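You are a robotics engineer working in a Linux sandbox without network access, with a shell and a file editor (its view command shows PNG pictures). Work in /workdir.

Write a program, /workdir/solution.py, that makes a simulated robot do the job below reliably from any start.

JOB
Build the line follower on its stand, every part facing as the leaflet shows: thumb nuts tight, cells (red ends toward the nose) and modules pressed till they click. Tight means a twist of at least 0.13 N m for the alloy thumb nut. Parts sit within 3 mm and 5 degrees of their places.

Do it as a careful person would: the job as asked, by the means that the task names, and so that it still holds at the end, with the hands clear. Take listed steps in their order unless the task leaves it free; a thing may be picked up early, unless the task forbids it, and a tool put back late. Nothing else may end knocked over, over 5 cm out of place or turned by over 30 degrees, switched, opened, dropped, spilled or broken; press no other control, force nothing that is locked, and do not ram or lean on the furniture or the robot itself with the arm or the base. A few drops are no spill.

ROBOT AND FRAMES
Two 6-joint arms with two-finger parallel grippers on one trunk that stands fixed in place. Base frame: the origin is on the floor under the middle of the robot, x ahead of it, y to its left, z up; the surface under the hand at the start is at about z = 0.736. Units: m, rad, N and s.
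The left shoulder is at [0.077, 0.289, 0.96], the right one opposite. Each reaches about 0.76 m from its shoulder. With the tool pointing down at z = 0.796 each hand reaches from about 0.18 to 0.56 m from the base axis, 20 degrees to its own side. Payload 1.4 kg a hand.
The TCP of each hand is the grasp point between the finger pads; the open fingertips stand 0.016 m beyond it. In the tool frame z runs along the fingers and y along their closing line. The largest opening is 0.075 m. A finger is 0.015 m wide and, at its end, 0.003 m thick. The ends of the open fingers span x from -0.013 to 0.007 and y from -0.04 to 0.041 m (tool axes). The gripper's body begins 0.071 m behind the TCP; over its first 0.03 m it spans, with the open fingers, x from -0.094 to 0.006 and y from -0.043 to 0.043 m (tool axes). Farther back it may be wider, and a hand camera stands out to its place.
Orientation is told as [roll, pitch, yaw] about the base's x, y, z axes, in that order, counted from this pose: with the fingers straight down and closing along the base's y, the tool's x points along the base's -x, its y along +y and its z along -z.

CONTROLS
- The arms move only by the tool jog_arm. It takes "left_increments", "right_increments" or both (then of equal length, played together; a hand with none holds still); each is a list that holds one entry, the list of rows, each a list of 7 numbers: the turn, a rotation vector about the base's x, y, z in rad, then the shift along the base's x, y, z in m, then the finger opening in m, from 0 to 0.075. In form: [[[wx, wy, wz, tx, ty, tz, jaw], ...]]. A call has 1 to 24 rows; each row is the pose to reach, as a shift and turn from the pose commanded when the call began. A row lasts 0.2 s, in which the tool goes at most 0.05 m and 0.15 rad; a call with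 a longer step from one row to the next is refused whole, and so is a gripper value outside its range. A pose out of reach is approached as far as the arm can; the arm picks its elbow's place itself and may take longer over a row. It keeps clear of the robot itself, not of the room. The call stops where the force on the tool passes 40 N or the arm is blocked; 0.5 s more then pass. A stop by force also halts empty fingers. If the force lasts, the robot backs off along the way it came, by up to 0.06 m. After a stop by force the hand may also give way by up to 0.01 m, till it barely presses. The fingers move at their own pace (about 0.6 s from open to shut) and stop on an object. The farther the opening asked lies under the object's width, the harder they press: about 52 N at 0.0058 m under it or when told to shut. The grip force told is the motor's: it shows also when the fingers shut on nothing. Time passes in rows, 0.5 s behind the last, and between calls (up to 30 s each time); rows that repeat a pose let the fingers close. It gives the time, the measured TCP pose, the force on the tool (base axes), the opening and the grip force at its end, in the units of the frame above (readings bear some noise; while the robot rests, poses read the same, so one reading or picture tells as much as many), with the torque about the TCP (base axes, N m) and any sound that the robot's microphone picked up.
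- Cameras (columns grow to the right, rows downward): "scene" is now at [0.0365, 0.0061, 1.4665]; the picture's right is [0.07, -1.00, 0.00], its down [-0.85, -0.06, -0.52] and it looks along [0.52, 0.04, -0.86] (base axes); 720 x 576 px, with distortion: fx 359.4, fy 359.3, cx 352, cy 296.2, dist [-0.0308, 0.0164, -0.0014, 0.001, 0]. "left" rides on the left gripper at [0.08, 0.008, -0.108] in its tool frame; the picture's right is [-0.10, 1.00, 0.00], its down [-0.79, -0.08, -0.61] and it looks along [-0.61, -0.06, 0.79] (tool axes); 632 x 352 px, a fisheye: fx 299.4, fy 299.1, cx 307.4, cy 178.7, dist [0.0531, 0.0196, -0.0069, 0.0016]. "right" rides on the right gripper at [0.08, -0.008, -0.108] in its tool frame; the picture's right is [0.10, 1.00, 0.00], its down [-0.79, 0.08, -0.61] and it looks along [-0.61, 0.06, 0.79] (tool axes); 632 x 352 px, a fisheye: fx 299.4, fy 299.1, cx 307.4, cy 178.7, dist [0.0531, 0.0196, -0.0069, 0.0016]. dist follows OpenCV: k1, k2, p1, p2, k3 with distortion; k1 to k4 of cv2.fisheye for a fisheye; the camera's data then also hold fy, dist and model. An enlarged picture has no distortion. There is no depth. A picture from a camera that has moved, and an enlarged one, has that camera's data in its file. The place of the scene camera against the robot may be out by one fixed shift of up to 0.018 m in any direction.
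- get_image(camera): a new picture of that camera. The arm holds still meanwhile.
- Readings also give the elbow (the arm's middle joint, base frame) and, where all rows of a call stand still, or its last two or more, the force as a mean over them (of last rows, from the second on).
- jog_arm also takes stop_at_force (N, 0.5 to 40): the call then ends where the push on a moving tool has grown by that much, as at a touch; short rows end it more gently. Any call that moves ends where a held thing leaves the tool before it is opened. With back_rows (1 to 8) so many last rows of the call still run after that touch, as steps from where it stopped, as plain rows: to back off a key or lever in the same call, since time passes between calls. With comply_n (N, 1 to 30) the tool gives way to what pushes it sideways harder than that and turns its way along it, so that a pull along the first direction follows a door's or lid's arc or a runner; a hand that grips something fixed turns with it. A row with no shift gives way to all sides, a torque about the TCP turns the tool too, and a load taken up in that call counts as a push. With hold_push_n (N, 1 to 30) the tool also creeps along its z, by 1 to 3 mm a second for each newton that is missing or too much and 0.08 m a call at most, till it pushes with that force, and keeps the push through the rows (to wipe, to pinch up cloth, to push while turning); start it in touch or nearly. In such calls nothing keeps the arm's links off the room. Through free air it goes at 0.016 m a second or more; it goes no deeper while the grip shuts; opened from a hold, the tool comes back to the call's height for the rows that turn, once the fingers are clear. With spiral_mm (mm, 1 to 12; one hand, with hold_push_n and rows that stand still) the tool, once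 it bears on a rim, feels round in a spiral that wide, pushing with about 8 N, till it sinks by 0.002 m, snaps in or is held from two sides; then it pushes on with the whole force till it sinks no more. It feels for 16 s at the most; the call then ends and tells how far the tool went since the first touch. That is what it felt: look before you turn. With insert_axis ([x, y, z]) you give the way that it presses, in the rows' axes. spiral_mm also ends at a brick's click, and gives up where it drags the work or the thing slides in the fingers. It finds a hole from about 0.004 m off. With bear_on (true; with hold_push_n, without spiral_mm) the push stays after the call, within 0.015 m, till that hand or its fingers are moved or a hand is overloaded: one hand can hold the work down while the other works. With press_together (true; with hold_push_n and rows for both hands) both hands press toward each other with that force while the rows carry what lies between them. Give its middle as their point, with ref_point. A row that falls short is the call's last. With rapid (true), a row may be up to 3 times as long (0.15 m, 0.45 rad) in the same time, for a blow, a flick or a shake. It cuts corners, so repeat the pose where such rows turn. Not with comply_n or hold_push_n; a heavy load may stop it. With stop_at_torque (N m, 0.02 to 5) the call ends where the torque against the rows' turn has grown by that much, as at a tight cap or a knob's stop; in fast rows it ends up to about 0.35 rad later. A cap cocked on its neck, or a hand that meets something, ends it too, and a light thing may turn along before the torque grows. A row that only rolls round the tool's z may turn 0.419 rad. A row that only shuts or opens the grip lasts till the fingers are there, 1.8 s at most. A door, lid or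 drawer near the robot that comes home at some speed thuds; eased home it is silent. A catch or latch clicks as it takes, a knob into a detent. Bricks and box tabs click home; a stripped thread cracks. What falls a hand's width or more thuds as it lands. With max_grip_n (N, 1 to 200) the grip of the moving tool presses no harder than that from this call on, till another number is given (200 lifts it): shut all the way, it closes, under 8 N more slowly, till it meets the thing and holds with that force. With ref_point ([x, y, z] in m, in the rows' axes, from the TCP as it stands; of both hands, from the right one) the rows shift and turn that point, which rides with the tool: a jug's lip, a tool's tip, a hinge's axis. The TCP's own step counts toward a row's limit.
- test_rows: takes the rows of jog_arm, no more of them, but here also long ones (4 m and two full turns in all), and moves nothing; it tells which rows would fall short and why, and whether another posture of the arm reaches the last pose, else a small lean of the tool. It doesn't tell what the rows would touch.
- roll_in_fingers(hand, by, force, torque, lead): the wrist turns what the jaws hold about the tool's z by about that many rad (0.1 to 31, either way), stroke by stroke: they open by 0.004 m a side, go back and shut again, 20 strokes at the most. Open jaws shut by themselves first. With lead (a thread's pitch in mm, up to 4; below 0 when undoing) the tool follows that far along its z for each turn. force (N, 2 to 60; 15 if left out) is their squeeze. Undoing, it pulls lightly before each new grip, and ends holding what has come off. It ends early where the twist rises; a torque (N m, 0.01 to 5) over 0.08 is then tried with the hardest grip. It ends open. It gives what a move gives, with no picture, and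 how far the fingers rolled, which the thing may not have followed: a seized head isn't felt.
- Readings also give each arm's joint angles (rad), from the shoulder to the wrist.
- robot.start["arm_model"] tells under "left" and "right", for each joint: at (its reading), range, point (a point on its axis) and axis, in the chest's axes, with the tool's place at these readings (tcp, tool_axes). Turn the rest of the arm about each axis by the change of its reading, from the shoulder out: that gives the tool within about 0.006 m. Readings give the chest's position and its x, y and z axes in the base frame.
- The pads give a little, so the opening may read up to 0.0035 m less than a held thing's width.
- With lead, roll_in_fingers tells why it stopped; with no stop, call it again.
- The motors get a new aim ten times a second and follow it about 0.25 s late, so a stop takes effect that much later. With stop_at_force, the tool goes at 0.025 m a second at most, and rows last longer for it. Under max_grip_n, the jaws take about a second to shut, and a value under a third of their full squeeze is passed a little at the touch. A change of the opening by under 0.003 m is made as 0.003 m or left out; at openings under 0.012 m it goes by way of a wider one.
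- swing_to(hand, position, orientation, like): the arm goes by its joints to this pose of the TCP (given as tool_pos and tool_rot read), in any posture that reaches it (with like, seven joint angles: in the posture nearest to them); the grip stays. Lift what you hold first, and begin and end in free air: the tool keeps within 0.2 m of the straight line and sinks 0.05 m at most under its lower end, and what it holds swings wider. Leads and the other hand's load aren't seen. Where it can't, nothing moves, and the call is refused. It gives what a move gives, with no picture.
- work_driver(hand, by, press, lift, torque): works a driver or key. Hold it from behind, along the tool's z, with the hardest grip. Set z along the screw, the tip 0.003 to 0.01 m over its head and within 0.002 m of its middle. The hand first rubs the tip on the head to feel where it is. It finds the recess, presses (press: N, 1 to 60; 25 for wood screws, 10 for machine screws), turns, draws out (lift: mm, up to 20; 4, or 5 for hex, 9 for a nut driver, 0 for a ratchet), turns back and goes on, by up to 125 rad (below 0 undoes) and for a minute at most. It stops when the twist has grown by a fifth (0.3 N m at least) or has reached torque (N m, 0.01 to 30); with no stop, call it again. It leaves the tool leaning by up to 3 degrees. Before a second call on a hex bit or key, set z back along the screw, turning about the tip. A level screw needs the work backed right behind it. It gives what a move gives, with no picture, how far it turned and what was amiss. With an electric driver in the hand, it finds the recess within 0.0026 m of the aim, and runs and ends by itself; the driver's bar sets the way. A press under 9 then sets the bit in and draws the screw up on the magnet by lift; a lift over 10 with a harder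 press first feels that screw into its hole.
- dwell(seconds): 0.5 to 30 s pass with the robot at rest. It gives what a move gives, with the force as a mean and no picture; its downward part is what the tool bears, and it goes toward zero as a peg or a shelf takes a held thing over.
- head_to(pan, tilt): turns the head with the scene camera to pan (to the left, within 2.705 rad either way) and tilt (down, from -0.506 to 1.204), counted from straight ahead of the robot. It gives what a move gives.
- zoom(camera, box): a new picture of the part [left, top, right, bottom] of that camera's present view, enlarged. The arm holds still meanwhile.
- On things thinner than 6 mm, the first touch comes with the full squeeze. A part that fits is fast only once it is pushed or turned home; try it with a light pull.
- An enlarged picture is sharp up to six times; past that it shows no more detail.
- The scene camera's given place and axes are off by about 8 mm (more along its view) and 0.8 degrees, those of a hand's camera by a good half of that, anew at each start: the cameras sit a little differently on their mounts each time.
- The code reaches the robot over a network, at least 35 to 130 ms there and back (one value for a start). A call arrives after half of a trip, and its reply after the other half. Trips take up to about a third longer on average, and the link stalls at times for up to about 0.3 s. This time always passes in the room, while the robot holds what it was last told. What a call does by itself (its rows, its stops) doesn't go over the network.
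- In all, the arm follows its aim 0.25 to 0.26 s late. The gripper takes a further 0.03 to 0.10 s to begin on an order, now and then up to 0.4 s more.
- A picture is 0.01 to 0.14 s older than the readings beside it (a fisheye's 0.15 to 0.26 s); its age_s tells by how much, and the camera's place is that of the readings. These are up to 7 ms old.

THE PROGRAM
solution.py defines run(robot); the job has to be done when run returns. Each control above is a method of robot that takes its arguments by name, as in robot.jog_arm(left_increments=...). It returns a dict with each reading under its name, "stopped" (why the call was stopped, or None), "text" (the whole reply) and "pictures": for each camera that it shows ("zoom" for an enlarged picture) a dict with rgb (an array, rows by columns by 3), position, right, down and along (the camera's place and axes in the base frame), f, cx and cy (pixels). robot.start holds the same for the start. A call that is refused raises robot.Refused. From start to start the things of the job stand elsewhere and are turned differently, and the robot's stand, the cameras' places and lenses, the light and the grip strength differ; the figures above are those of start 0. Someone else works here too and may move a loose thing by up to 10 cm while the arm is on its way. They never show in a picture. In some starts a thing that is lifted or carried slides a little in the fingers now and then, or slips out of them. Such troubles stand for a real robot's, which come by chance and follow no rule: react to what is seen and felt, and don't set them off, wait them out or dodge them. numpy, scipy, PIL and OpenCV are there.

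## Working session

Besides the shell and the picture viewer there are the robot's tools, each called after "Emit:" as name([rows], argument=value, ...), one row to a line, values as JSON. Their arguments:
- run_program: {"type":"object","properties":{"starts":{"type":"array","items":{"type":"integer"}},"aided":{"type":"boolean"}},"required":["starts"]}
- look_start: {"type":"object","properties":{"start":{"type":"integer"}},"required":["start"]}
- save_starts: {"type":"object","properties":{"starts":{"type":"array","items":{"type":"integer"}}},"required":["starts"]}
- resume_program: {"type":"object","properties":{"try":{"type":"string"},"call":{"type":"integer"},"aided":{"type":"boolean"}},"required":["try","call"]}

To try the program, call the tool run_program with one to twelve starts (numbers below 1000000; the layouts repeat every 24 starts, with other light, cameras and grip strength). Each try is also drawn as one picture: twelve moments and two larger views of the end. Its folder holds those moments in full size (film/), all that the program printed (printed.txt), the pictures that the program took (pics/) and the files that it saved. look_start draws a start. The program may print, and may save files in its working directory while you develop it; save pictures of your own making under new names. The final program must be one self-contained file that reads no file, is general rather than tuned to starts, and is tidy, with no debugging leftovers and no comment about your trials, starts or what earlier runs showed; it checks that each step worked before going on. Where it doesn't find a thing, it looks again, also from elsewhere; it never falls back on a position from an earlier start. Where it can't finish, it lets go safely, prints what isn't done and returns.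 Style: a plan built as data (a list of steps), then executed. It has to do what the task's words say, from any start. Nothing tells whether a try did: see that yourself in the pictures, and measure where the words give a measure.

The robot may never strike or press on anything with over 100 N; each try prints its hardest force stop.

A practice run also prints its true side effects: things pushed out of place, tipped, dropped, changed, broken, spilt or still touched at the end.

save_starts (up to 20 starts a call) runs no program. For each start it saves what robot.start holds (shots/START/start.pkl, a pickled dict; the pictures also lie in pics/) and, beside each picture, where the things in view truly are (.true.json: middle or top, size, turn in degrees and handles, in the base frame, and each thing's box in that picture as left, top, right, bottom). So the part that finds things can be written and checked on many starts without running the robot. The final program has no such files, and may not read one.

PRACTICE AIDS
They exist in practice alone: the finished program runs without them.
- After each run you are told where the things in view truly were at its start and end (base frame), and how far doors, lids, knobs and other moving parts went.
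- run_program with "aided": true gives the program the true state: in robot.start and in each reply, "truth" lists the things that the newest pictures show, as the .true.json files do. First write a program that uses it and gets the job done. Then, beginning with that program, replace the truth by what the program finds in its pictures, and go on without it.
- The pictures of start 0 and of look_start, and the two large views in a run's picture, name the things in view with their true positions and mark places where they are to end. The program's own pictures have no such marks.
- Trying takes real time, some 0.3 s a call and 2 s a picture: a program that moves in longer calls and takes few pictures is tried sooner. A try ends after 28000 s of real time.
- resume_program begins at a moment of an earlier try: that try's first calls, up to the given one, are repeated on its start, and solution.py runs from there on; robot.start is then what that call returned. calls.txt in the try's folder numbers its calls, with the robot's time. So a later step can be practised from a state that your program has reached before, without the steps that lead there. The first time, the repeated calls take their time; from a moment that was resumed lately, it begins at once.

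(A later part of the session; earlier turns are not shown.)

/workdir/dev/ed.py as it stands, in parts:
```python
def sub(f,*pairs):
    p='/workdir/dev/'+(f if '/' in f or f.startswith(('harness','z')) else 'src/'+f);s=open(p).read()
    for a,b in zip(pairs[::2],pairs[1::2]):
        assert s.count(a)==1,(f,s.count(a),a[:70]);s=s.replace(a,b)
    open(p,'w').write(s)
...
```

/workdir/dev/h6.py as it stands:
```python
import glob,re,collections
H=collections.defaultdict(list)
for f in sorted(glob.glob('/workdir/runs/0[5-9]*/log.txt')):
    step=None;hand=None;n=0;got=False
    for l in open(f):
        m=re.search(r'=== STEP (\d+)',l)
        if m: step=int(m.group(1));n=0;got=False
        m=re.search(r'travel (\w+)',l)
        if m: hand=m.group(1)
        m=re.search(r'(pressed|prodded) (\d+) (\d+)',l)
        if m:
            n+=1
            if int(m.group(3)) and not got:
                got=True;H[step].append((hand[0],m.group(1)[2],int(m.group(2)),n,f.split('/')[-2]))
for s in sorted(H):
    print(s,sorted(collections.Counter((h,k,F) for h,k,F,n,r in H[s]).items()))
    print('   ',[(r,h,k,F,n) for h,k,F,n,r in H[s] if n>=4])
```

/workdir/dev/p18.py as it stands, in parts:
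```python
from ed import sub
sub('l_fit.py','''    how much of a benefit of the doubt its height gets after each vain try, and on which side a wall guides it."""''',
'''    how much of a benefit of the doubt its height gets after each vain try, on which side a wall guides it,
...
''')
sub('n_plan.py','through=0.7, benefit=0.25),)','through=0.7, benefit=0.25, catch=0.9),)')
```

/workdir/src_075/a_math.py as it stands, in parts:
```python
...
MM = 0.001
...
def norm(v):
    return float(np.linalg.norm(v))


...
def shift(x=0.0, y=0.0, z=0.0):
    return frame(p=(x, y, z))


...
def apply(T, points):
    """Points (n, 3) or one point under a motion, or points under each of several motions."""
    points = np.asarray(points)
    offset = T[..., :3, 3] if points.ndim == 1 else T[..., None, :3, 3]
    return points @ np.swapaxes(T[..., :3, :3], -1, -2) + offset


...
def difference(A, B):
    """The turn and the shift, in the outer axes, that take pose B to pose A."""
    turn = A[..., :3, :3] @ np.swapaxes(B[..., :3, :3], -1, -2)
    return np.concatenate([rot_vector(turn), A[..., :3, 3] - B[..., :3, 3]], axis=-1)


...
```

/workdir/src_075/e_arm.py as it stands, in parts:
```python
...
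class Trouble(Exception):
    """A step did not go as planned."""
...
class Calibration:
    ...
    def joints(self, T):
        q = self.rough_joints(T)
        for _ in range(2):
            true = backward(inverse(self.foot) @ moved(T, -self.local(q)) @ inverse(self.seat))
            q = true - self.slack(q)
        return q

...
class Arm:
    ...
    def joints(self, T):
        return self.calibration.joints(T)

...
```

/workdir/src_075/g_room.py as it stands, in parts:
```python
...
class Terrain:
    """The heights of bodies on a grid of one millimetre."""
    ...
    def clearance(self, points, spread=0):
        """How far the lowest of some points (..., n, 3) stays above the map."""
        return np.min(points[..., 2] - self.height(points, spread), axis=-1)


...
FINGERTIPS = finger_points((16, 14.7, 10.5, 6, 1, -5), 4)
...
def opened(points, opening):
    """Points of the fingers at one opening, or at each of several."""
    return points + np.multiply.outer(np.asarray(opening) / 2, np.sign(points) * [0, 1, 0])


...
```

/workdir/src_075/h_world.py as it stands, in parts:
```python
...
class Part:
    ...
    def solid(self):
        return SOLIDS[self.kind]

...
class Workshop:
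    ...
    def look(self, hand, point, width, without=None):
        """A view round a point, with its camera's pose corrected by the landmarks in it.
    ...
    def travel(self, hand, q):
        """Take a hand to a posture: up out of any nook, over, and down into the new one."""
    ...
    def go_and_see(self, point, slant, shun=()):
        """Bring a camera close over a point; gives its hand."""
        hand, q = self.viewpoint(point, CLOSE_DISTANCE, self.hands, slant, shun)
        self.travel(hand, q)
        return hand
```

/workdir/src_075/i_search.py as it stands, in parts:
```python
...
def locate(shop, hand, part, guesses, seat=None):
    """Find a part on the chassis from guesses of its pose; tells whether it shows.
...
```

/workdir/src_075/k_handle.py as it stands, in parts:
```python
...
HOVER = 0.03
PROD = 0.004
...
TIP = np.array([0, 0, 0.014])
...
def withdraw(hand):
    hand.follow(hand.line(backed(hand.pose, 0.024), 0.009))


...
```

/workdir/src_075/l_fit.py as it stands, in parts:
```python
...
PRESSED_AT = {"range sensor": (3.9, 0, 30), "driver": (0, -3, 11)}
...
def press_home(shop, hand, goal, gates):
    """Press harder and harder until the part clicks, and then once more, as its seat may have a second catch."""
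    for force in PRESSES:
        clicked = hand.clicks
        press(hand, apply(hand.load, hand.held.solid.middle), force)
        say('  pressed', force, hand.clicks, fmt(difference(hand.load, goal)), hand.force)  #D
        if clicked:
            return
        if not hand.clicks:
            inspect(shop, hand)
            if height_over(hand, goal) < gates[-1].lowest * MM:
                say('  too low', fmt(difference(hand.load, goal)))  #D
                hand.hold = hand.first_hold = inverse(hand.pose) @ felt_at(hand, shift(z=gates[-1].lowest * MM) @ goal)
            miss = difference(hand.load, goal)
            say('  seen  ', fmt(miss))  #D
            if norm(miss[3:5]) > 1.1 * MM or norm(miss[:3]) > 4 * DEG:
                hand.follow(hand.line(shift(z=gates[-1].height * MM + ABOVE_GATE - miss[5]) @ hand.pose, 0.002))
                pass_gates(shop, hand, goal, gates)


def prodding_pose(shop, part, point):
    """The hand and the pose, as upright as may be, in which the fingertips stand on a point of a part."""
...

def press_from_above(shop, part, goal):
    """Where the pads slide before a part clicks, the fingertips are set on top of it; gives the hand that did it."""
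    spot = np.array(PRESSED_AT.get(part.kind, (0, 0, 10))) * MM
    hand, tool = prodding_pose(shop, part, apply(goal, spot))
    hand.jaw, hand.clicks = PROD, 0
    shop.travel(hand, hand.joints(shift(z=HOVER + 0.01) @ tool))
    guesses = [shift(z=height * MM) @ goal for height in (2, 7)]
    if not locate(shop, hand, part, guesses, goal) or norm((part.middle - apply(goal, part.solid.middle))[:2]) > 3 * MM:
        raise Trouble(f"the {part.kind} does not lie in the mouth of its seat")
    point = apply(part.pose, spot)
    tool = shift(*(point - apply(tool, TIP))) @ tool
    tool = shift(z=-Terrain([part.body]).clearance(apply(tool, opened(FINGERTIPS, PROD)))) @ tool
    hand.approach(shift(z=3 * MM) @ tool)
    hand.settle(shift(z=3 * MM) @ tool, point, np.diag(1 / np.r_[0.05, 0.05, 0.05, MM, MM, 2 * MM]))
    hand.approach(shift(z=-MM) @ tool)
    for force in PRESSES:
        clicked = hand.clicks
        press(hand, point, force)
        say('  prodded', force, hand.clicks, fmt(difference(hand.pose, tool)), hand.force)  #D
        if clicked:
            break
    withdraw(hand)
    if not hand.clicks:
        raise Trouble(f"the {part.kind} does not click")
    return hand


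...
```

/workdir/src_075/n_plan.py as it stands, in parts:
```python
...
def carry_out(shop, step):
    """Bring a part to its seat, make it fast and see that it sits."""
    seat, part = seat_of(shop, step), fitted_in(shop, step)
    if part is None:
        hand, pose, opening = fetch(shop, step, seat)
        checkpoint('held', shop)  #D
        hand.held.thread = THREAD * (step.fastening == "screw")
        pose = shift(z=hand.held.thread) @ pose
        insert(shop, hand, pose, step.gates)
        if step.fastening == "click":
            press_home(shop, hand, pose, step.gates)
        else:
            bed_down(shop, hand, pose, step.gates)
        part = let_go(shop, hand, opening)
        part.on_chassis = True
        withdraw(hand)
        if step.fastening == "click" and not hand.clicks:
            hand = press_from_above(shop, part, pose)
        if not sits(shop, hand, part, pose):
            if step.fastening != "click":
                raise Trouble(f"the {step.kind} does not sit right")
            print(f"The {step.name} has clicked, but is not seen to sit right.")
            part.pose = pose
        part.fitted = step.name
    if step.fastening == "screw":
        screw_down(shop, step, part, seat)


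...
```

View /workdir/pics/m1.png

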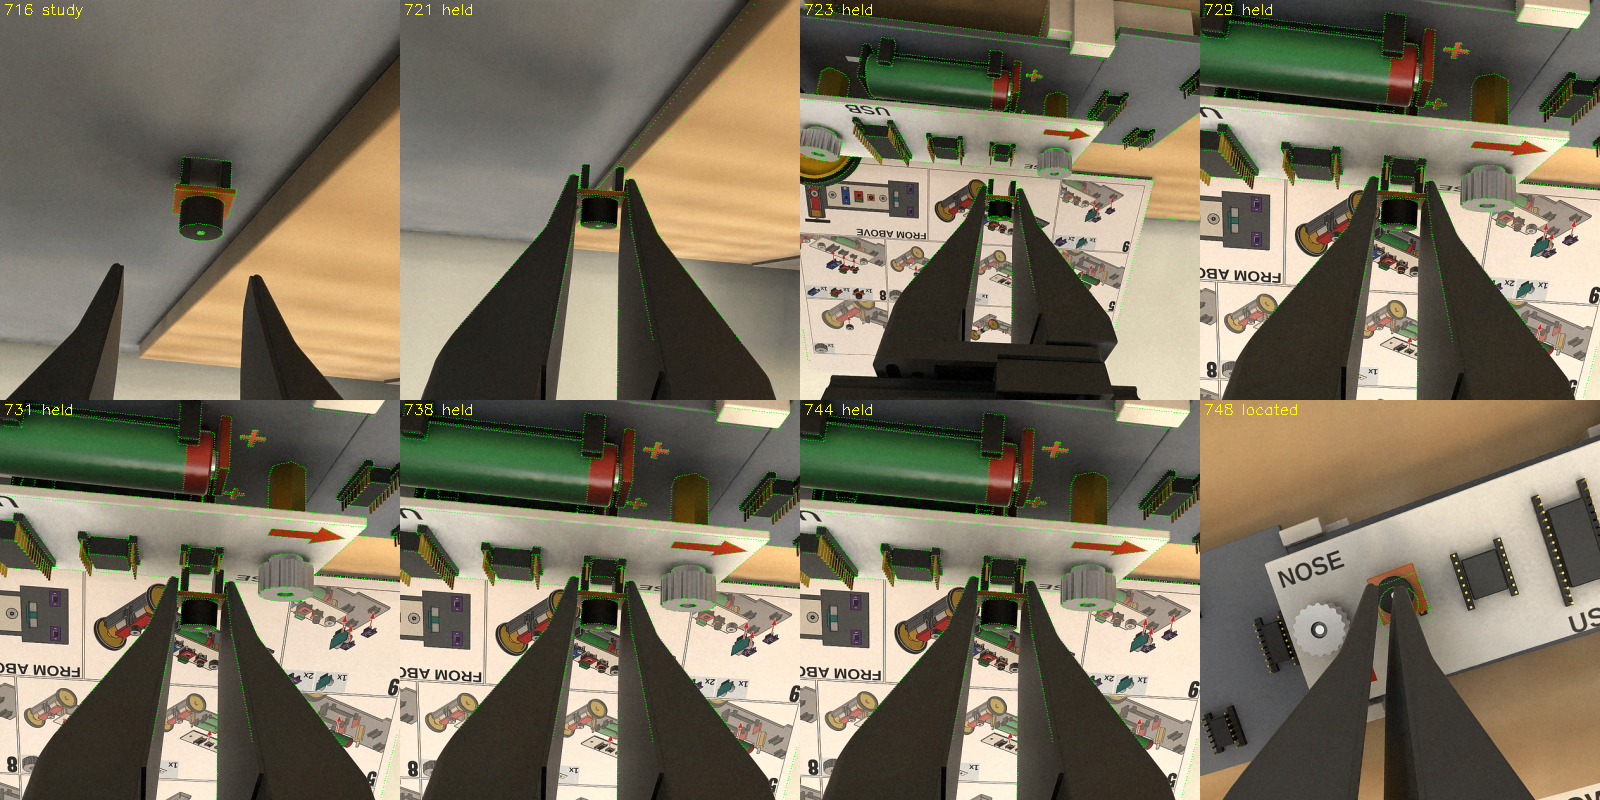

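```bash
cd /workdir/dev; python h6.py | grep -v "^    " | cut -c1-330; grep -h -B8 -m1 prodded ../runs/0[5-7]*/log.txt | grep -E "located|prodded" | sed 's/  */ /g' | cut -c1-100 | tail -32; cat z12.py; cat build.py
```

```text
[652 1226s] located range sensor 0.69 [-0.37 -0.75 -0.17 0.67 0.02 -1.04]
[656 1233s] prodded 20 0 [-0.2 -0.26 -0.11 1.3 -0.81 0.29] [-1.84 -0.78 -0.11]
[603 1078s] located driver 0.87 [ 0.82 -0.91 -2.57 0.43 0.17 0.22]
[606 1084s] prodded 20 1 [-0.23 0.02 0.1 -0.18 -0.87 -2.19] [ 0.19 -1.18 -0.82]
[677 1272s] located driver 0.84 [ 0.52 0.67 0.63 -0.32 0.32 -0.51]
[680 1278s] prodded 20 0 [-0.04 -0.1 -0.02 0.05 0.19 -0.14] [ 0.45 -3.98 0.21]
[661 1185s] located driver 0.82 [ 0.02 0.72 -0.24 -0.56 -0.05 -0.51]
[666 1193s] prodded 20 0 [ 0.25 0.23 0.33 -1.28 1.14 -1.02] [2.95 2.64 1.72]
[398 720s] located cell 0.85 [ 0.7 -1.36 -1.77 -0.96 -0.11 4.26]
[401 727s] prodded 20 1 [-1.24 -0.21 0.2 -0.5 -3.22 -5.13] [ 2.67 -2.37 -1.33]
[648 1203s] located driver 0.86 [ 0.17 -0.97 0.23 0.14 0.3 -0.63]
[654 1213s] prodded 20 0 [ 0.06 -0.25 0.4 -1.44 0.88 -0.25] [ 0.37 -0.58 0.79]
[635 1173s] located driver 0.84 [ 0.8 0.9 -0.64 -0.4 -0.16 -0.2 ]
[639 1181s] prodded 20 1 [-0.44 0.2 -0. -0.54 -0.67 -2.25] [-2.47 -3.56 -0.85]
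[901 1674s] located line sensor 0.55 [ 2.01 0.93 -0.05 -1.82 -2.29 2.33]
[906 1682s] prodded 19 0 [-0.55 0.18 -0.19 -0.23 -1.9 -5.19] [ 1.19 4.13 -0.35]
[1048 2073s] located line sensor 0.76 [ 0.25 -0.77 0.96 -0.42 -0.01 -1.02]
[1055 2085s] prodded 19 0 [-0. 0.1 -0.02 0.69 -0.04 -0.29] [1.13 4.33 1.15]
[589 1296s] located cell 0.93 [ 0.15 5.5 -1.13 0.81 0.94 -0.31]
[592 1302s] prodded 19 1 [-0.31 -0.25 0.32 -0.01 -0.19 -1.39] [-1.31 2.66 1.83]
[748 1433s] located buzzer 0.4 [ 0.14 0.61 0.78 0.37 -0.17 -0.57]
[754 1444s] prodded 19 0 [ 0.31 -0.47 -0.07 0.52 1.19 -3.7 ] [-5.19 3.04 0.57]
def experiment(robot):
    shop = begin(robot)
    do_steps(shop, [i for i, step in enumerate(PLAN) if not fitted_in(shop, step)][:1])
import sys,glob,base64,zlib,os,re
s='\n\n'.join(open(f).read().rstrip()+'\n' for f in sorted(glob.glob('/workdir/dev/src/*.py')))
args=sys.argv[1:]
if args:
    s=s.replace('\ndef run(robot):','\ndef real_run(robot):')
    s+=open('/workdir/dev/harness.py').read();first=0;blob=None
    for a in args:
        if a.endswith('.pkl'):
            first=int(re.search(r'cp_(\d+)_',a).group(1));blob=base64.b64encode(zlib.compress(open(a,'rb').read())).decode();print('resume',a.split('/')[-2],first)
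        else: s+='\n'+open('/workdir/dev/'+a).read()
    s+=f'\nFIRST_CALL={first}\nBLOB={blob!r}\n'
if not args: s=''.join(l for l in s.splitlines(True) if not l.rstrip().endswith('#D'))
open('/workdir/solution.py','w').write(s);compile(s,'solution.py','exec')Traceback (most recent call last):
  File "/workdir/dev/h6.py", line 15, in <module>
    for s in sorted(H):
             ~~~~~~^^^
TypeError: '<' not supported between instances of 'NoneType' and 'int'
```

```bash
cd /workdir/dev; sed -i 's/step=None;hand/step=-1;hand/' h6.py; python h6.py | grep -v "^    " | sed "s/[()',]//g" | cut -c1-200; grep -h -B9 "prodded \(19\|20\)" ../runs/0[4-7]*/log.txt | grep -E "located (cell|buzzer)" | sed 's/  */ /g' | cut -c1-100; for f in ../runs/0[4-7]*/log.txt; do awk -v f=$f '/STEP/{s=$5} /prodded/&&s==9{print f,$0}' $f; done | sed 's/  */ /g' | cut -c9-130
```

```text
-1 [l e 26 1]
4 [l e 19 25 l e 26 10 l e 35 1 r e 19 14 r e 26 2 r o 19 1]
5 [l e 19 34 l e 26 1 l e 31 1 r e 19 13 r o 20 1]
9 [l e 19 17 l e 26 5 r e 19 17 r e 26 3]
10 [l e 19 12 l e 26 7 l o 20 1 l o 27 1 r e 19 15 r e 26 4 r o 20 1 r o 27 1]
11 [l e 19 8 l e 26 11 r e 19 13 r e 26 6 r e 31 2 r e 35 1]
12 [l e 19 18 l e 26 16 r e 19 7 r e 26 1]
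13 [l e 19 28 l e 26 5 l e 31 1 l o 26 1 r e 19 7 r e 26 1]
14 [l e 19 22 l e 26 15 l e 31 1 l o 37 1 r e 19 4]
[346 616s] located cell 0.68 [ 0.15 -0.17 -0.41 0.45 0.15 4.18]
[425 740s] located cell 0.82 [-0.43 -0.3 0.68 1.09 0.83 3.01]
[791 1433s] located buzzer 0.82 [-1.33 0.18 -0.11 -0.02 0.11 -0.54]
[892 1588s] located buzzer 0.84 [-1.27 0.16 0.18 -0.05 -0.09 -0.39]
[982 1738s] located buzzer 0.8 [-0.21 1.67 1.23 -0.02 0.36 -0.69]
[299 503s] located cell 0.78 [-0.04 -0.43 -0.22 0.95 -0.09 3.29]
[352 595s] located cell 0.79 [ 0.12 4.05 0.55 1.28 -0.08 3.96]
[574 1020s] located buzzer 0.81 [ 0.29 0.93 -0.05 0.05 -0.23 -1.01]
[344 658s] located cell 0.84 [-0.27 2.28 1.11 -0.75 0.92 3.19]
[387 747s] located cell 0.89 [-0.3 -0.35 0.02 0.06 -0.99 3.06]
[687 1370s] located buzzer 0.85 [-0.18 0.06 0.13 -0.29 0.32 -0.72]
[721 1419s] located buzzer 0.85 [-1.3 0.1 -0.19 0.23 0.06 -0.74]
[299 602s] located cell 0.87 [-0.04 2.2 1.22 -0.83 0.83 3.14]
[329 648s] located cell 0.77 [-0.01 0.61 0.19 -0.33 -0.05 5.07]
[620 1268s] located buzzer 0.86 [-1.05 -0.2 1.44 -0.13 -0.22 -0.74]
[651 1315s] located buzzer 0.83 [ 0.12 0.73 -1.31 -0.16 -0.27 -0.91]
[428 808s] located cell 0.96 [-0.1 2.01 1.07 0.32 -0.58 2.05]
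[466 866s] located cell 0.85 [ 0.09 -0.28 -0.37 0.22 -0.15 4.9 ]
[775 1467s] located buzzer 0.77 [-0.45 -0.88 1.86 -0.29 0.65 -1.68]
[305 636s] located cell 0.88 [-0.4 1.98 1.04 -0.69 0.9 3.19]
[354 732s] located cell 0.66 [-0.89 1.65 0.02 -0.54 -0.01 4.09]
[648 1385s] located buzzer 0.8 [ 0.68 0.61 1.82 0.11 -0.32 -1.41]
[398 720s] located cell 0.85 [ 0.7 -1.36 -1.77 -0.96 -0.11 4.26]
[589 1296s] located cell 0.93 [ 0.15 5.5 -1.13 0.81 0.94 -0.31]
[748 1433s] located buzzer 0.4 [ 0.14 0.61 0.78 0.37 -0.17 -0.57]
048_start68/log.txt [799 1444s] prodded 20 0 [ 0.05 -0.33 0.03 0.66 1.53 0.95] [ 0.08 -0.72 0.4 ]
048_start68/log.txt [800 1447s] prodded 27 0 [ 0.01 -0.38 0.01 0.88 1.47 1. ] [1.02 0.63 0.8 ]
048_start68/log.txt [801 1450s] prodded 33 0 [-0.22 -0.27 0.01 1.14 1.68 0.87] [-0.67 -0.9 0.6 ]
048_start68/log.txt [802 1454s] prodded 33 0 [-0.38 -0.31 -0.03 1.64 1.73 0.93] [-1.14 -0.11 1.2 ]
048_start68/log.txt [897 1595s] prodded 20 0 [-0.13 -0.49 0.07 0.88 0.26 1.16] [1.19 1.62 0.8 ]
048_start68/log.txt [898 1598s] prodded 27 0 [-0.12 -0.62 0.05 1.23 0.37 1.22] [-0.05 -0.3 0.9 ]
048_start68/log.txt [899 1602s] prodded 33 0 [-0.2 -0.62 0.04 1.23 0.09 1.13] [1.63 1.24 1.4 ]
048_start68/log.txt [900 1605s] prodded 33 0 [-0.21 -0.71 0.06 1.08 0.28 1.02] [ 0.95 -0.37 0.8 ]
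048_start68/log.txt [988 1747s] prodded 20 0 [-0.28 0.28 0.1 -0.85 -0.01 0.36] [1.44 1.88 1.51]
048_start68/log.txt [989 1750s] prodded 27 0 [-0.55 0.78 0.2 -2.34 -0.08 -0.66] [ 0.83 -1.06 1.6 ]
048_start68/log.txt [990 1753s] prodded 33 0 [-0.79 1.12 0.42 -3.58 0.43 -0.66] [-0.16 0.84 2.6 ]
048_start68/log.txt [991 1756s] prodded 33 0 [-0.85 1.51 0.51 -4.75 0.68 -1.2 ] [1.11 1.73 2.21]
048_start69/log.txt [581 1030s] prodded 20 1 [ 0.14 0.05 0.17 -0.94 0.05 -0.92] [-1.53 -2.43 -0.74]
048_start69/log.txt [582 1032s] prodded 27 1 [ 0. 0.22 0.18 -1.04 0.29 -0.89] [-1.31 -1.87 -0.43]
049_start68/log.txt [692 1378s] prodded 20 0 [ 0.16 -0.18 -0.02 0.36 -0.16 -0.49] [0.44 0.23 1.2 ]
049_start68/log.txt [693 1382s] prodded 27 0 [ 0.23 -0.24 -0.02 0.42 -0.1 -0.46] [2.35 1.83 1. ]
049_start68/log.txt [694 1385s] prodded 33 0 [ 0.23 -0.24 -0.02 0.34 -0.19 -0.38] [ 0.65 -0.31 1. ]
049_start68/log.txt [695 1388s] prodded 33 0 [ 0.24 -0.36 -0.04 0.44 -0.44 -0.46] [2.11 0.45 0.7 ]
049_start68/log.txt [727 1428s] prodded 20 1 [ 0.19 -0.06 0.11 -0.5 0.86 -1.62] [0.74 1.91 1.8 ]
049_start68/log.txt [728 1431s] prodded 27 1 [ 0.1 -0.01 0.11 -0.49 0.89 -1.7 ] [0.33 0.15 1.6 ]
049_start76/log.txt [624 1275s] prodded 20 0 [-0.4 -0.14 0.15 -0.95 -0.44 -0.53] [-1.58 -3.22 -1.35]
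049_start76/log.txt [625 1278s] prodded 27 0 [-0.38 -0.15 0.15 -0.98 -0.49 -0.77] [-1.17 -2.29 0.27]
049_start76/log.txt [626 1281s] prodded 33 0 [-0.53 -0.08 0.08 -0.94 -0.3 -0.74] [-0.96 -1.42 1.38]
049_start76/log.txt [627 1284s] prodded 33 0 [-0.62 -0.04 0.05 -1.04 -0.51 -0.71] [-0.74 -0.32 0.3 ]
049_start76/log.txt [654 1321s] prodded 20 1 [-0.09 0.04 0.11 -0.32 1.25 -1.98] [2.37 2.24 0.23]
049_start76/log.txt [655 1324s] prodded 27 1 [-0.18 0.1 0.11 -0.29 1.29 -2.11] [ 1.39 -0.19 1.7 ]
049_start79/log.txt [779 1474s] prodded 20 1 [-0.33 -0.25 -0.1 -0.81 -0.82 -0.72] [ 0.32 -0.81 0.79]
049_start79/log.txt [780 1477s] prodded 27 1 [-0.38 -0.22 -0.1 -0.59 -0.46 -0.74] [3.42 4.26 2.78]
049_start95/log.txt [652 1393s] prodded 20 1 [ 0.05 0.21 -0.11 0.33 -0.48 -0.39] [-0.62 -2.9 0.15]
049_start95/log.txt [653 1395s] prodded 27 1 [ 0.05 0.21 -0.11 0.44 -0.29 -0.41] [ 0.29 -1.83 1.57]
078_start203/log.txt [754 1444s] prodded 19 0 [ 0.31 -0.47 -0.07 0.52 1.19 -3.7 ] [-5.19 3.04 0.57]
078_start203/log.txt [755 1448s] prodded 26 0 [ 0.49 -0.68 -0.3 0.85 1.89 -3.43] [ 6.13 -3.66 -0.79]
078_start203/log.txt [756 1452s] prodded 31 0 [ -1.23 -1.48 -0.1 3.12 -2.2 -16.14] [ 2.11 -2.42 -1.05]
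078_start203/log.txt [757 1457s] prodded 35 0 [ -2.07 -1.76 0.18 3.13 -5.93 -21.28] [ 1.37 -2.28 0.36]
078_start203/log.txt [758 1461s] prodded 37 0 [ -2.15 -1.69 0.21 3.01 -6.17 -21.31] [-3.68 -0.45 1.41]
```

```bash
cd /workdir/dev; grep -n "def lies_in_mouth" src/l_fit.py || python - <<'E'
from ed import sub
sub('l_fit.py', '''def press_from_above(shop, part, goal):
    """Where the pads slide before a part clicks, the fingertips are set on top of it; gives the hand that did it."""
    spot = np.array(PRESSED_AT.get(part.kind, (0, 0, 10))) * MM
    hand, tool = prodding_pose(shop, part, apply(goal, spot))
    hand.jaw, hand.clicks = PROD, 0
    shop.travel(hand, hand.joints(shift(z=HOVER + 0.01) @ tool))
    guesses = [shift(z=height * MM) @ goal for height in (2, 7)]
    if not locate(shop, hand, part, guesses, goal) or norm((part.middle - apply(goal, part.solid.middle))[:2]) > 3 * MM:
        raise Trouble(f"the {part.kind} does not lie in the mouth of its seat")
    point = apply(part.pose, spot)
    tool = shift(*(point - apply(tool, TIP))) @ tool
    tool = shift(z=-Terrain([part.body]).clearance(apply(tool, opened(FINGERTIPS, PROD)))) @ tool
''', '''def lies_in_mouth(shop, part, goal, gate):
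    """Whether a part lies right in the mouth of its seat, which only a free view from above shows well."""
    guesses = [shift(0, aside * MM, share * gate.height * MM) @ goal
               for aside in (0, 3, -3, 6, -6) for share in (0.25, 0.75)]
    seen = locate(shop, shop.go_and_see(part.middle, 0), part, guesses, goal)
    return seen and norm((part.middle - apply(goal, part.solid.middle))[:2]) < 1.6 * MM


def press_from_above(shop, part, goal, gate):
    """Where the pads slide before a part clicks, the fingertips are set on top of it; gives the hand that did it.

    A part that is off its seat would tip and shoot out from under them, so it has to be led in anew instead.
    """
    if not lies_in_mouth(shop, part, goal, gate):
        raise Trouble(f"the {part.kind} does not lie in the mouth of its seat")
    point = apply(part.pose, np.array(PRESSED_AT.get(part.kind, (0, 0, 10))) * MM)
    hand, tool = prodding_pose(shop, part, point)
    hand.jaw, hand.clicks = PROD, 0
    shop.travel(hand, hand.joints(shift(z=HOVER + 0.01) @ tool))
    shop.look(hand, part.middle, 0.13, part)
    tool = shift(z=-Terrain([part.body]).clearance(apply(tool, opened(FINGERTIPS, PROD)))) @ tool
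''')
sub('l_fit.py', '''        if clicked:
            break
    withdraw(hand)
''', '''        if clicked or norm(difference(hand.pose, tool)[3:5]) > 3 * MM:
            break
    withdraw(hand)
''')
sub('n_plan.py','press_from_above(shop, part, pose)','press_from_above(shop, part, pose, step.gates[-1])')
E
sed -n '/^def prodding_pose/,/^def bed_down/p' src/l_fit.py; python build.py z2.py z12.py ../runs/078_start203/cp_0713_after8.pkl
```

```text
def prodding_pose(shop, part, point):
    """The hand and the pose, as upright as may be, in which the fingertips stand on a point of a part."""
    azimuths = (0, np.pi) if part.kind == "range sensor" else np.arange(12) * np.pi / 6
    turns = np.array([rot_z(azimuth) @ rot_y(lean * DEG) @ rot_x(cant * DEG) @ TOOL_DOWN
                      for azimuth in azimuths for lean in range(-30, 31, 10) for cant in (-12, 0, 12)])
    tools, terrain = frame(turns, point - turns @ TIP), shop.terrain(part)
    grips = Grips(tools, *np.outer([PROD, 0, PROD], np.ones(len(tools))))
    askew = 20 * tools[:, 2, 1] ** 2 - Terrain([part.body]).clearance(apply(tools, opened(FINGERTIPS, PROD)), 2) / MM
    costs = {hand: holds(hand, tools[None], grips, terrain, care=12)[0][0] + askew + (hand is not shop.working)
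             for hand in shop.hands}
    hand = min(costs, key=lambda hand: costs[hand].min())
    if not np.isfinite(costs[hand].min()):
        raise Trouble(f"the {part.kind} cannot be pressed from above")
    return hand, tools[costs[hand].argmin()]


def lies_in_mouth(shop, part, goal, gate):
    """Whether a part lies right in the mouth of its seat, which only a free view from above shows well."""
    guesses = [shift(0, aside * MM, share * gate.height * MM) @ goal
               for aside in (0, 3, -3, 6, -6) for share in (0.25, 0.75)]
    seen = locate(shop, shop.go_and_see(part.middle, 0), part, guesses, goal)
    return seen and norm((part.middle - apply(goal, part.solid.middle))[:2]) < 1.6 * MM


def press_from_above(shop, part, goal, gate):
    """Where the pads slide before a part clicks, the fingertips are set on top of it; gives the hand that did it.

    A part that is off its seat would tip and shoot out from under them, so it has to be led in anew instead.
    """
    if not lies_in_mouth(shop, part, goal, gate):
        raise Trouble(f"the {part.kind} does not lie in the mouth of its seat")
    point = apply(part.pose, np.array(PRESSED_AT.get(part.kind, (0, 0, 10))) * MM)
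    hand, tool = prodding_pose(shop, part, point)
    hand.jaw, hand.clicks = PROD, 0
    shop.travel(hand, hand.joints(shift(z=HOVER + 0.01) @ tool))
    shop.look(hand, part.middle, 0.13, part)
    tool = shift(z=-Terrain([part.body]).clearance(apply(tool, opened(FINGERTIPS, PROD)))) @ tool
    hand.approach(shift(z=3 * MM) @ tool)
    hand.settle(shift(z=3 * MM) @ tool, point, np.diag(1 / np.r_[0.05, 0.05, 0.05, MM, MM, 2 * MM]))
    hand.approach(shift(z=-MM) @ tool)
    for force in PRESSES:
        clicked = hand.clicks
        press(hand, point, force)
        say('  prodded', force, hand.clicks, fmt(difference(hand.pose, tool)), hand.force)  #D
        if clicked or norm(difference(hand.pose, tool)[3:5]) > 3 * MM:
            break
    withdraw(hand)
    if not hand.clicks:
        raise Trouble(f"the {part.kind} does not click")
    return hand


def bed_down(shop, hand, goal, gates):
resume 078_start203 713
```

```bash
cd /workdir; ls; ls runs | tail -20; cat dev/src/l_fit.py
```

```text
dev
final_053.py
final_061.py
final_064.py
final_070.py
final_075.py
pics
runs
shots
solution.py
src_066
src_070
src_071
src_075
start0
075_start190
075_start191
076_start192
076_start193
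076_start194
076_start195
076_start196
076_start197
076_start198
076_start199
077_start200
077_start201
077_start202
077_start203
077_start204
077_start205
077_start206
077_start207
078_start13
078_start203
# ----------------------------------------------------------------------------
# Fitting a held part to its seat
# ----------------------------------------------------------------------------

ABOVE_GATE = 3.2 * MM
SHOULDER = np.eye(6)[1]
PRESSES = (19, 26, 31, 35, 37)
PRESSED_AT = {"range sensor": (3.9, 0, 30), "driver": (0, -3, 11)}
FEELING = np.array([(0, 0), (1.2, 0), (-1.2, 0), (0, 0.6), (0, -0.6), (2.2, 0)]) * MM


@dataclass(frozen=True)
class Gate:
    """A narrow place on a part's way down (mm and degrees): how high above the seat it is, how far
    the part may be off there along x and y and turned about each axis, how far aside it is best led,
    how far below it the part has surely passed, by how much the part seems farther off than it is,
    how much of a benefit of the doubt its height gets after each vain try, on which side a wall guides it,
    and how low it can come without a click."""
    height: float
    play: tuple
    turns: tuple
    aside: tuple = (0, 0)
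    through: float = 1.8
    beyond: float = 0.5
    benefit: float = 0.0
    wall: tuple = (0, 0)
    lowest: float = -np.inf

    def gauge(self, slant):
        """What counts is how far a part is from the slanted line along which it will be dipped."""
        skew = np.eye(6)
        skew[3:5, 5] = -slant[:2]
        return skew / np.r_[np.radians(self.turns), np.multiply([*self.play, 2.0], MM)][:, None]


def height_over(hand, goal):
    middle = hand.held.solid.middle
    return apply(hand.load, middle)[2] - apply(goal, middle)[2]


def felt_at(hand, pose):
    """Where the held part is if it rests as high as a pose: pictures show its direction well, but not its distance."""
    sight = unit(apply(hand.load, hand.held.solid.middle) - hand.camera[:3, 3])
    return shift(*height_over(hand, pose) * sight / max(-sight[2], 0.45)) @ hand.load


def watch(shop, hand):
    """Look at the held part near its seat, where there is no room to make up for a big slide."""
    hold = hand.hold
    inspect(shop, hand)
    slide = difference(hand.hold, hold)
    if norm(slide[:3]) > 6 * DEG or norm(slide[3:]) > 4 * MM:
        raise Trouble(f"the {hand.held.kind} has slid in the fingers")


def line_up(shop, hand, target, point, gauge):
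    """Bring the held part to a pose: roughly at first, and finely once the camera has seen it close by."""
    for _ in range(3):
        hand.settle(target @ inverse(hand.hold), point, gauge / 3, 2)
        watch(shop, hand)
        miss = twist_of(target @ inverse(hand.load), point)
        say('  line up', fmt(miss), gauge @ miss)  #D
        if norm(miss[3:]) < 5 * MM:
            break
    hand.settle(target @ inverse(hand.hold), point, gauge, 8)
    say('  lined  ', gauge @ twist_of(target @ inverse(hand.load), point))  #D


def rub(hand, target, point, gate, width):
    """Let a part that bears lightly on a rim wander round a pose below it, so that it can drop in."""
    angles = np.arange(1, 15) * np.pi / 3.5
    sizes = width * np.minimum(1, np.linspace(4, 0.5, len(angles)))
    twists = [np.r_[0, 0, 0.5 * gate.turns[2] * DEG * np.sin(1.5 * angle), MM * np.cos(angle), MM * np.sin(angle), 0]
              for angle in angles]
    path = [hand.joints(motion(size * twist, point) @ target @ inverse(hand.hold))
            for size, twist in zip(sizes, twists)]
    hand.send(hand.aims_along(hand.q, [*path, hand.joints(target @ inverse(hand.hold))])[0])


def dip(hand, point, fall, depth):
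    """Lower a point by a fall and slowly on by a depth, with the shoulder alone: so its way is known best."""
    turns = (fall + depth * np.array([0, 0.45, 1, 1])) / -hand.calibration.jacobian(hand.q, point)[5, 1]
    hand.send(list(hand.aim_for(hand.q + np.outer(turns, SHOULDER), SHOULDER)))


def dipping_line(hand, point):
    """How a point moves when the shoulder alone lifts it by one unit."""
    swing = hand.calibration.jacobian(hand.q, point)[3:, 1]
    return swing / swing[2]


def touch_stud(shop, hand, top):
    """Set a nut on top of its stud, a little aside, to feel how it sits in the fingers."""
    for side in SIDES * 2:
        rest = shift(*side * 4 * MM * unit(hand.pose[:3, 1] * [1, 1, 0])) @ top
        start = shift(*6 * MM * dipping_line(hand, rest[:3, 3])) @ rest @ inverse(hand.hold)
        hand.approach(start)
        hand.settle(start, rest[:3, 3], np.diag(1 / np.r_[0.05, 0.05, 0.1, 1.5 * MM, 1.5 * MM, 3 * MM]))
        dip(hand, rest[:3, 3], height_over(hand, top), 9 * MM)
        watch(shop, hand)
        felt = felt_at(hand, top)
        touched = 2 * MM < norm((felt - top)[:2, 3]) < 6.5 * MM
        say('  touched', touched, fmt(difference(hand.load, top)), fmt(difference(felt, top))[3:], hand.force)  #D
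        if touched:
            hand.hold = hand.first_hold = inverse(hand.pose) @ felt
            return
        hand.follow(hand.line(shift(z=8 * MM - height_over(hand, top)) @ hand.pose, 0.002))
    raise Trouble("the thumb nut does not meet its stud")


def pass_gates(shop, hand, goal, gates, floor=0.0):
    """Lead the held part through the last of some gates, and through the others whenever it is above them."""
    *upper, gate = gates
    sight = unit((apply(hand.load, hand.held.solid.middle) - hand.camera[:3, 3]) * [1, 1, 0])
    way = shift(*(gate.aside + gate.beyond * sight[:2]) * MM) @ goal
    height, ready = gate.height * MM, gate.height * MM + ABOVE_GATE
    point = apply(way, hand.held.solid.middle * [1, 1, 0]) + height * UP
    depth = min(height - floor + 0.5 * MM, 4.5 * MM)
    mark = height - min(0.4 * depth, gate.through * MM)

    def passed():
        astray = norm(twist_of(hand.load @ inverse(way), point)[3:5])
        return height_over(hand, goal) < mark and astray < 5.5 * MM

    for toward, across in FEELING:
        if not passed() and height_over(hand, goal) < ready - 2 * MM:
            hand.follow(hand.line(shift(z=ready + MM - height_over(hand, goal)) @ hand.pose, 0.002))
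        if upper and height_over(hand, goal) > ready + 2.5 * MM:
            pass_gates(shop, hand, goal, upper, ready)
        if passed():
            return
        slant, offset = dipping_line(hand, point), toward * sight + across * np.cross(UP, sight)
        start = shift(*(offset + height * UP + ABOVE_GATE * slant)) @ way
        if height_over(hand, start) > 2.5 * MM:
            hand.approach(start @ inverse(hand.hold))
        line_up(shop, hand, start, point, gate.gauge(slant))
        dip(hand, point, height_over(hand, goal) - height, depth)
        say('  dipped', fmt(difference(hand.load, goal)), 'gate', gate.height, hand.force)  #D
        if height_over(hand, goal) > height - 0.75 * depth:
            watch(shop, hand)
            say('  seen  ', fmt(difference(hand.load, goal)))  #D
        for width in (1.5, 3):
            if not passed():
                rub(hand, shift(*np.multiply(gate.wall, width * MM), height - depth) @ way, point, gate, width)
                watch(shop, hand)
                say('  rubbed', fmt(difference(hand.load, goal)))  #D
        mark += gate.benefit * MM
    if not passed():
        raise Trouble(f"the {hand.held.kind} does not go into its seat")


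def press(hand, point, force):
    hand.bear_down(point, force * np.array([0.3, 0.6, 0.85, 1, 1, 1, 1, 0.6, 0.25, 0]))


def press_home(shop, hand, goal, gates):
    """Press harder and harder until the part clicks, and then once more, as its seat may have a second catch."""
    for force in PRESSES:
        clicked = hand.clicks
        press(hand, apply(hand.load, hand.held.solid.middle), force)
        say('  pressed', force, hand.clicks, fmt(difference(hand.load, goal)), hand.force)  #D
        if clicked:
            return
        if not hand.clicks:
            inspect(shop, hand)
            if height_over(hand, goal) < gates[-1].lowest * MM:
                say('  too low', fmt(difference(hand.load, goal)))  #D
                hand.hold = hand.first_hold = inverse(hand.pose) @ felt_at(hand, shift(z=gates[-1].lowest * MM) @ goal)
            miss = difference(hand.load, goal)
            say('  seen  ', fmt(miss))  #D
            if norm(miss[3:5]) > 1.1 * MM or norm(miss[:3]) > 4 * DEG:
                hand.follow(hand.line(shift(z=gates[-1].height * MM + ABOVE_GATE - miss[5]) @ hand.pose, 0.002))
                pass_gates(shop, hand, goal, gates)


def prodding_pose(shop, part, point):
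    """The hand and the pose, as upright as may be, in which the fingertips stand on a point of a part."""
    azimuths = (0, np.pi) if part.kind == "range sensor" else np.arange(12) * np.pi / 6
    turns = np.array([rot_z(azimuth) @ rot_y(lean * DEG) @ rot_x(cant * DEG) @ TOOL_DOWN
                      for azimuth in azimuths for lean in range(-30, 31, 10) for cant in (-12, 0, 12)])
    tools, terrain = frame(turns, point - turns @ TIP), shop.terrain(part)
    grips = Grips(tools, *np.outer([PROD, 0, PROD], np.ones(len(tools))))
    askew = 20 * tools[:, 2, 1] ** 2 - Terrain([part.body]).clearance(apply(tools, opened(FINGERTIPS, PROD)), 2) / MM
    costs = {hand: holds(hand, tools[None], grips, terrain, care=12)[0][0] + askew + (hand is not shop.working)
             for hand in shop.hands}
    hand = min(costs, key=lambda hand: costs[hand].min())
    if not np.isfinite(costs[hand].min()):
        raise Trouble(f"the {part.kind} cannot be pressed from above")
    return hand, tools[costs[hand].argmin()]


def lies_in_mouth(shop, part, goal, gate):
    """Whether a part lies right in the mouth of its seat, which only a free view from above shows well."""
    guesses = [shift(0, aside * MM, share * gate.height * MM) @ goal
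               for aside in (0, 3, -3, 6, -6) for share in (0.25, 0.75)]
    seen = locate(shop, shop.go_and_see(part.middle, 0), part, guesses, goal)
    return seen and norm((part.middle - apply(goal, part.solid.middle))[:2]) < 1.6 * MM


def press_from_above(shop, part, goal, gate):
    """Where the pads slide before a part clicks, the fingertips are set on top of it; gives the hand that did it.

    A part that is off its seat would tip and shoot out from under them, so it has to be led in anew instead.
    """
    if not lies_in_mouth(shop, part, goal, gate):
        raise Trouble(f"the {part.kind} does not lie in the mouth of its seat")
    point = apply(part.pose, np.array(PRESSED_AT.get(part.kind, (0, 0, 10))) * MM)
    hand, tool = prodding_pose(shop, part, point)
    hand.jaw, hand.clicks = PROD, 0
    shop.travel(hand, hand.joints(shift(z=HOVER + 0.01) @ tool))
    shop.look(hand, part.middle, 0.13, part)
    tool = shift(z=-Terrain([part.body]).clearance(apply(tool, opened(FINGERTIPS, PROD)))) @ tool
    hand.approach(shift(z=3 * MM) @ tool)
    hand.settle(shift(z=3 * MM) @ tool, point, np.diag(1 / np.r_[0.05, 0.05, 0.05, MM, MM, 2 * MM]))
    hand.approach(shift(z=-MM) @ tool)
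    for force in PRESSES:
        clicked = hand.clicks
        press(hand, point, force)
        say('  prodded', force, hand.clicks, fmt(difference(hand.pose, tool)), hand.force)  #D
        if clicked or norm(difference(hand.pose, tool)[3:5]) > 3 * MM:
            break
    withdraw(hand)
    if not hand.clicks:
        raise Trouble(f"the {part.kind} does not click")
    return hand


def bed_down(shop, hand, goal, gates):
    """Rub a part down that hangs a little above its seat; if that lifts it out, it is led in again.

    It may be let go only when it is nearer to its seat than to its last gate, as it could still be resting on that.
    """
    for width in (1.5, 3, 1.5):
        if height_over(hand, goal) > 1.5 * MM:
            rub(hand, shift(z=-1.5 * MM) @ goal, apply(goal, hand.held.solid.middle), gates[-1], width)
            inspect(shop, hand)
            say('  bedded', fmt(difference(hand.load, goal)), hand.force)  #D
            pass_gates(shop, hand, goal, gates)
    if height_over(hand, goal) > gates[-1].height * MM / 2:
        raise Trouble(f"the {hand.held.kind} does not go all the way down")


def insert(shop, hand, goal, gates):
    """Lead the held part down through its gates until it rests."""
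    margin = 0.014 + 2 * np.sqrt(hand.calibration.doubt(hand.joints(goal @ inverse(hand.hold)))[5, 5])
    above = shift(*gates[0].aside * np.full(2, MM), gates[0].height * MM + margin) @ goal
    shop.travel(hand, hand.joints(above @ inverse(hand.hold)))
    inspect(shop, hand, 0.2)
    if not hand.oriented:
        raise Trouble(f"the seat of the {hand.held.kind} is not where it should be")
    if hand.held.thread:
        touch_stud(shop, hand, shift(z=gates[0].height * MM) @ goal)
    hand.clicks = 0
    pass_gates(shop, hand, goal, gates)
    if height_over(hand, goal) > 1.5 * MM:
        hand.approach(shift(z=-0.5 * MM) @ goal @ inverse(hand.hold))
    say('  down', fmt(difference(hand.load, goal)), hand.force)  #D
```

Emit:
resume_program(try="078_start203", call=713, aided=true)

```text
start 203: the program ran to its end; ended at 1437 s after 38 calls; force stops 0; side effects: none; picture: runs/079_start203/film.png
truly, at the start (base frame, m): drive unit middle [0.643, 0.293, 0.792], turned -101.0 degrees; drive unit middle [0.624, 0.195, 0.792], turned -101.0 degrees; clamp bar middle [0.621, 0.376, 0.775], turned -101.0 degrees; upper deck middle [0.576, -0.293, 0.776], turned -101.0 degrees; lithium cell middle [0.469, 0.245, 0.765], turned 180.0 degrees; line sensor middle [0.631, -0.162, 0.767], turned -106.0 degrees; lithium cell middle [0.535, 0.204, 0.769], turned -101.0 degrees; line sensor middle [0.399, -0.116, 0.755], turned 143.0 degrees; alloy thumb nut middle [0.487, 0.039, 0.766], turned -165.0 degrees; alloy thumb nut middle [0.449, -0.018, 0.766], turned -130.0 degrees; alloy thumb nut middle [0.252, -0.238, 0.754], turned 53.0 degrees; controller board middle [0.424, -0.47, 0.755], turned 103.0 degrees; driver module middle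 [0.481, -0.253, 0.769], turned -53.0 degrees; buzzer module middle [0.535, -0.472, 0.757], turned -93.0 degrees; range sensor middle [0.367, -0.217, 0.756], turned 24.0 degrees; robot chassis middle [0.565, -0.015, 0.797], turned -101.0 degrees
truly, at the end (base frame, m): drive unit middle [0.584, -0.134, 0.796], turned 79.0 degrees; drive unit middle [0.503, -0.119, 0.796], turned -101.0 degrees; clamp bar middle [0.544, -0.127, 0.811], turned -101.0 degrees; upper deck middle [0.563, -0.027, 0.818], turned -101.0 degrees; lithium cell middle [0.58, -0.03, 0.795], turned -101.0 degrees; line sensor middle [0.358, 0.008, 0.755], turned -41.0 degrees; lithium cell middle [0.545, -0.023, 0.795], turned -102.0 degrees; line sensor middle [0.399, -0.116, 0.755], turned 143.0 degrees; alloy thumb nut middle [0.574, 0.032, 0.823], turned 90.0 degrees; alloy thumb nut middle [0.551, -0.086, 0.823], turned -145.0 degrees; alloy thumb nut middle [0.543, -0.127, 0.82], turned -27.0 degrees; controller board middle [0.424, -0.47, 0.755], turned 103.0 degrees; driver module middle [0.481, -0.253, 0.769], turned -53.0 degrees; buzzer module middle [0.568, 0.004, 0.828], turned -102.0 degrees; range sensor middle [0.367, -0.217, 0.756], turned 24.0 degrees
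calls 751 sim 1437 real 124
```

```bash
cd /workdir; cut -c1-200 runs/079_start203/printed.txt | head -100; ls runs/079_start203 runs/079_start203/pics | head -80
```

```text
calls 751 sim 1437 real 124
runs/079_start203:
calls.txt
cp_0721_held.pkl
cp_0748_after9.pkl
film
film.png
log.pkl
log.txt
pics
printed.txt
snaps.pkl
solution.py
v0715.pkl
v0716.pkl
v0721.pkl
v0723.pkl
v0725.pkl
v0728.pkl
v0730.pkl
v0732.pkl
v0735.pkl
v0740.pkl
v0743.pkl
v0748.pkl

runs/079_start203/pics:
773_zoom.json
773_zoom.png
775_zoom.json
775_zoom.png
776_zoom.json
776_zoom.png
781_zoom.json
781_zoom.png
783_zoom.json
783_zoom.png
785_zoom.json
785_zoom.png
788_zoom.json
788_zoom.png
790_zoom.json
790_zoom.png
792_zoom.json
792_zoom.png
796_zoom.json
796_zoom.png
801_zoom.json
801_zoom.png
804_zoom.json
804_zoom.png
809_zoom.json
809_zoom.png
```

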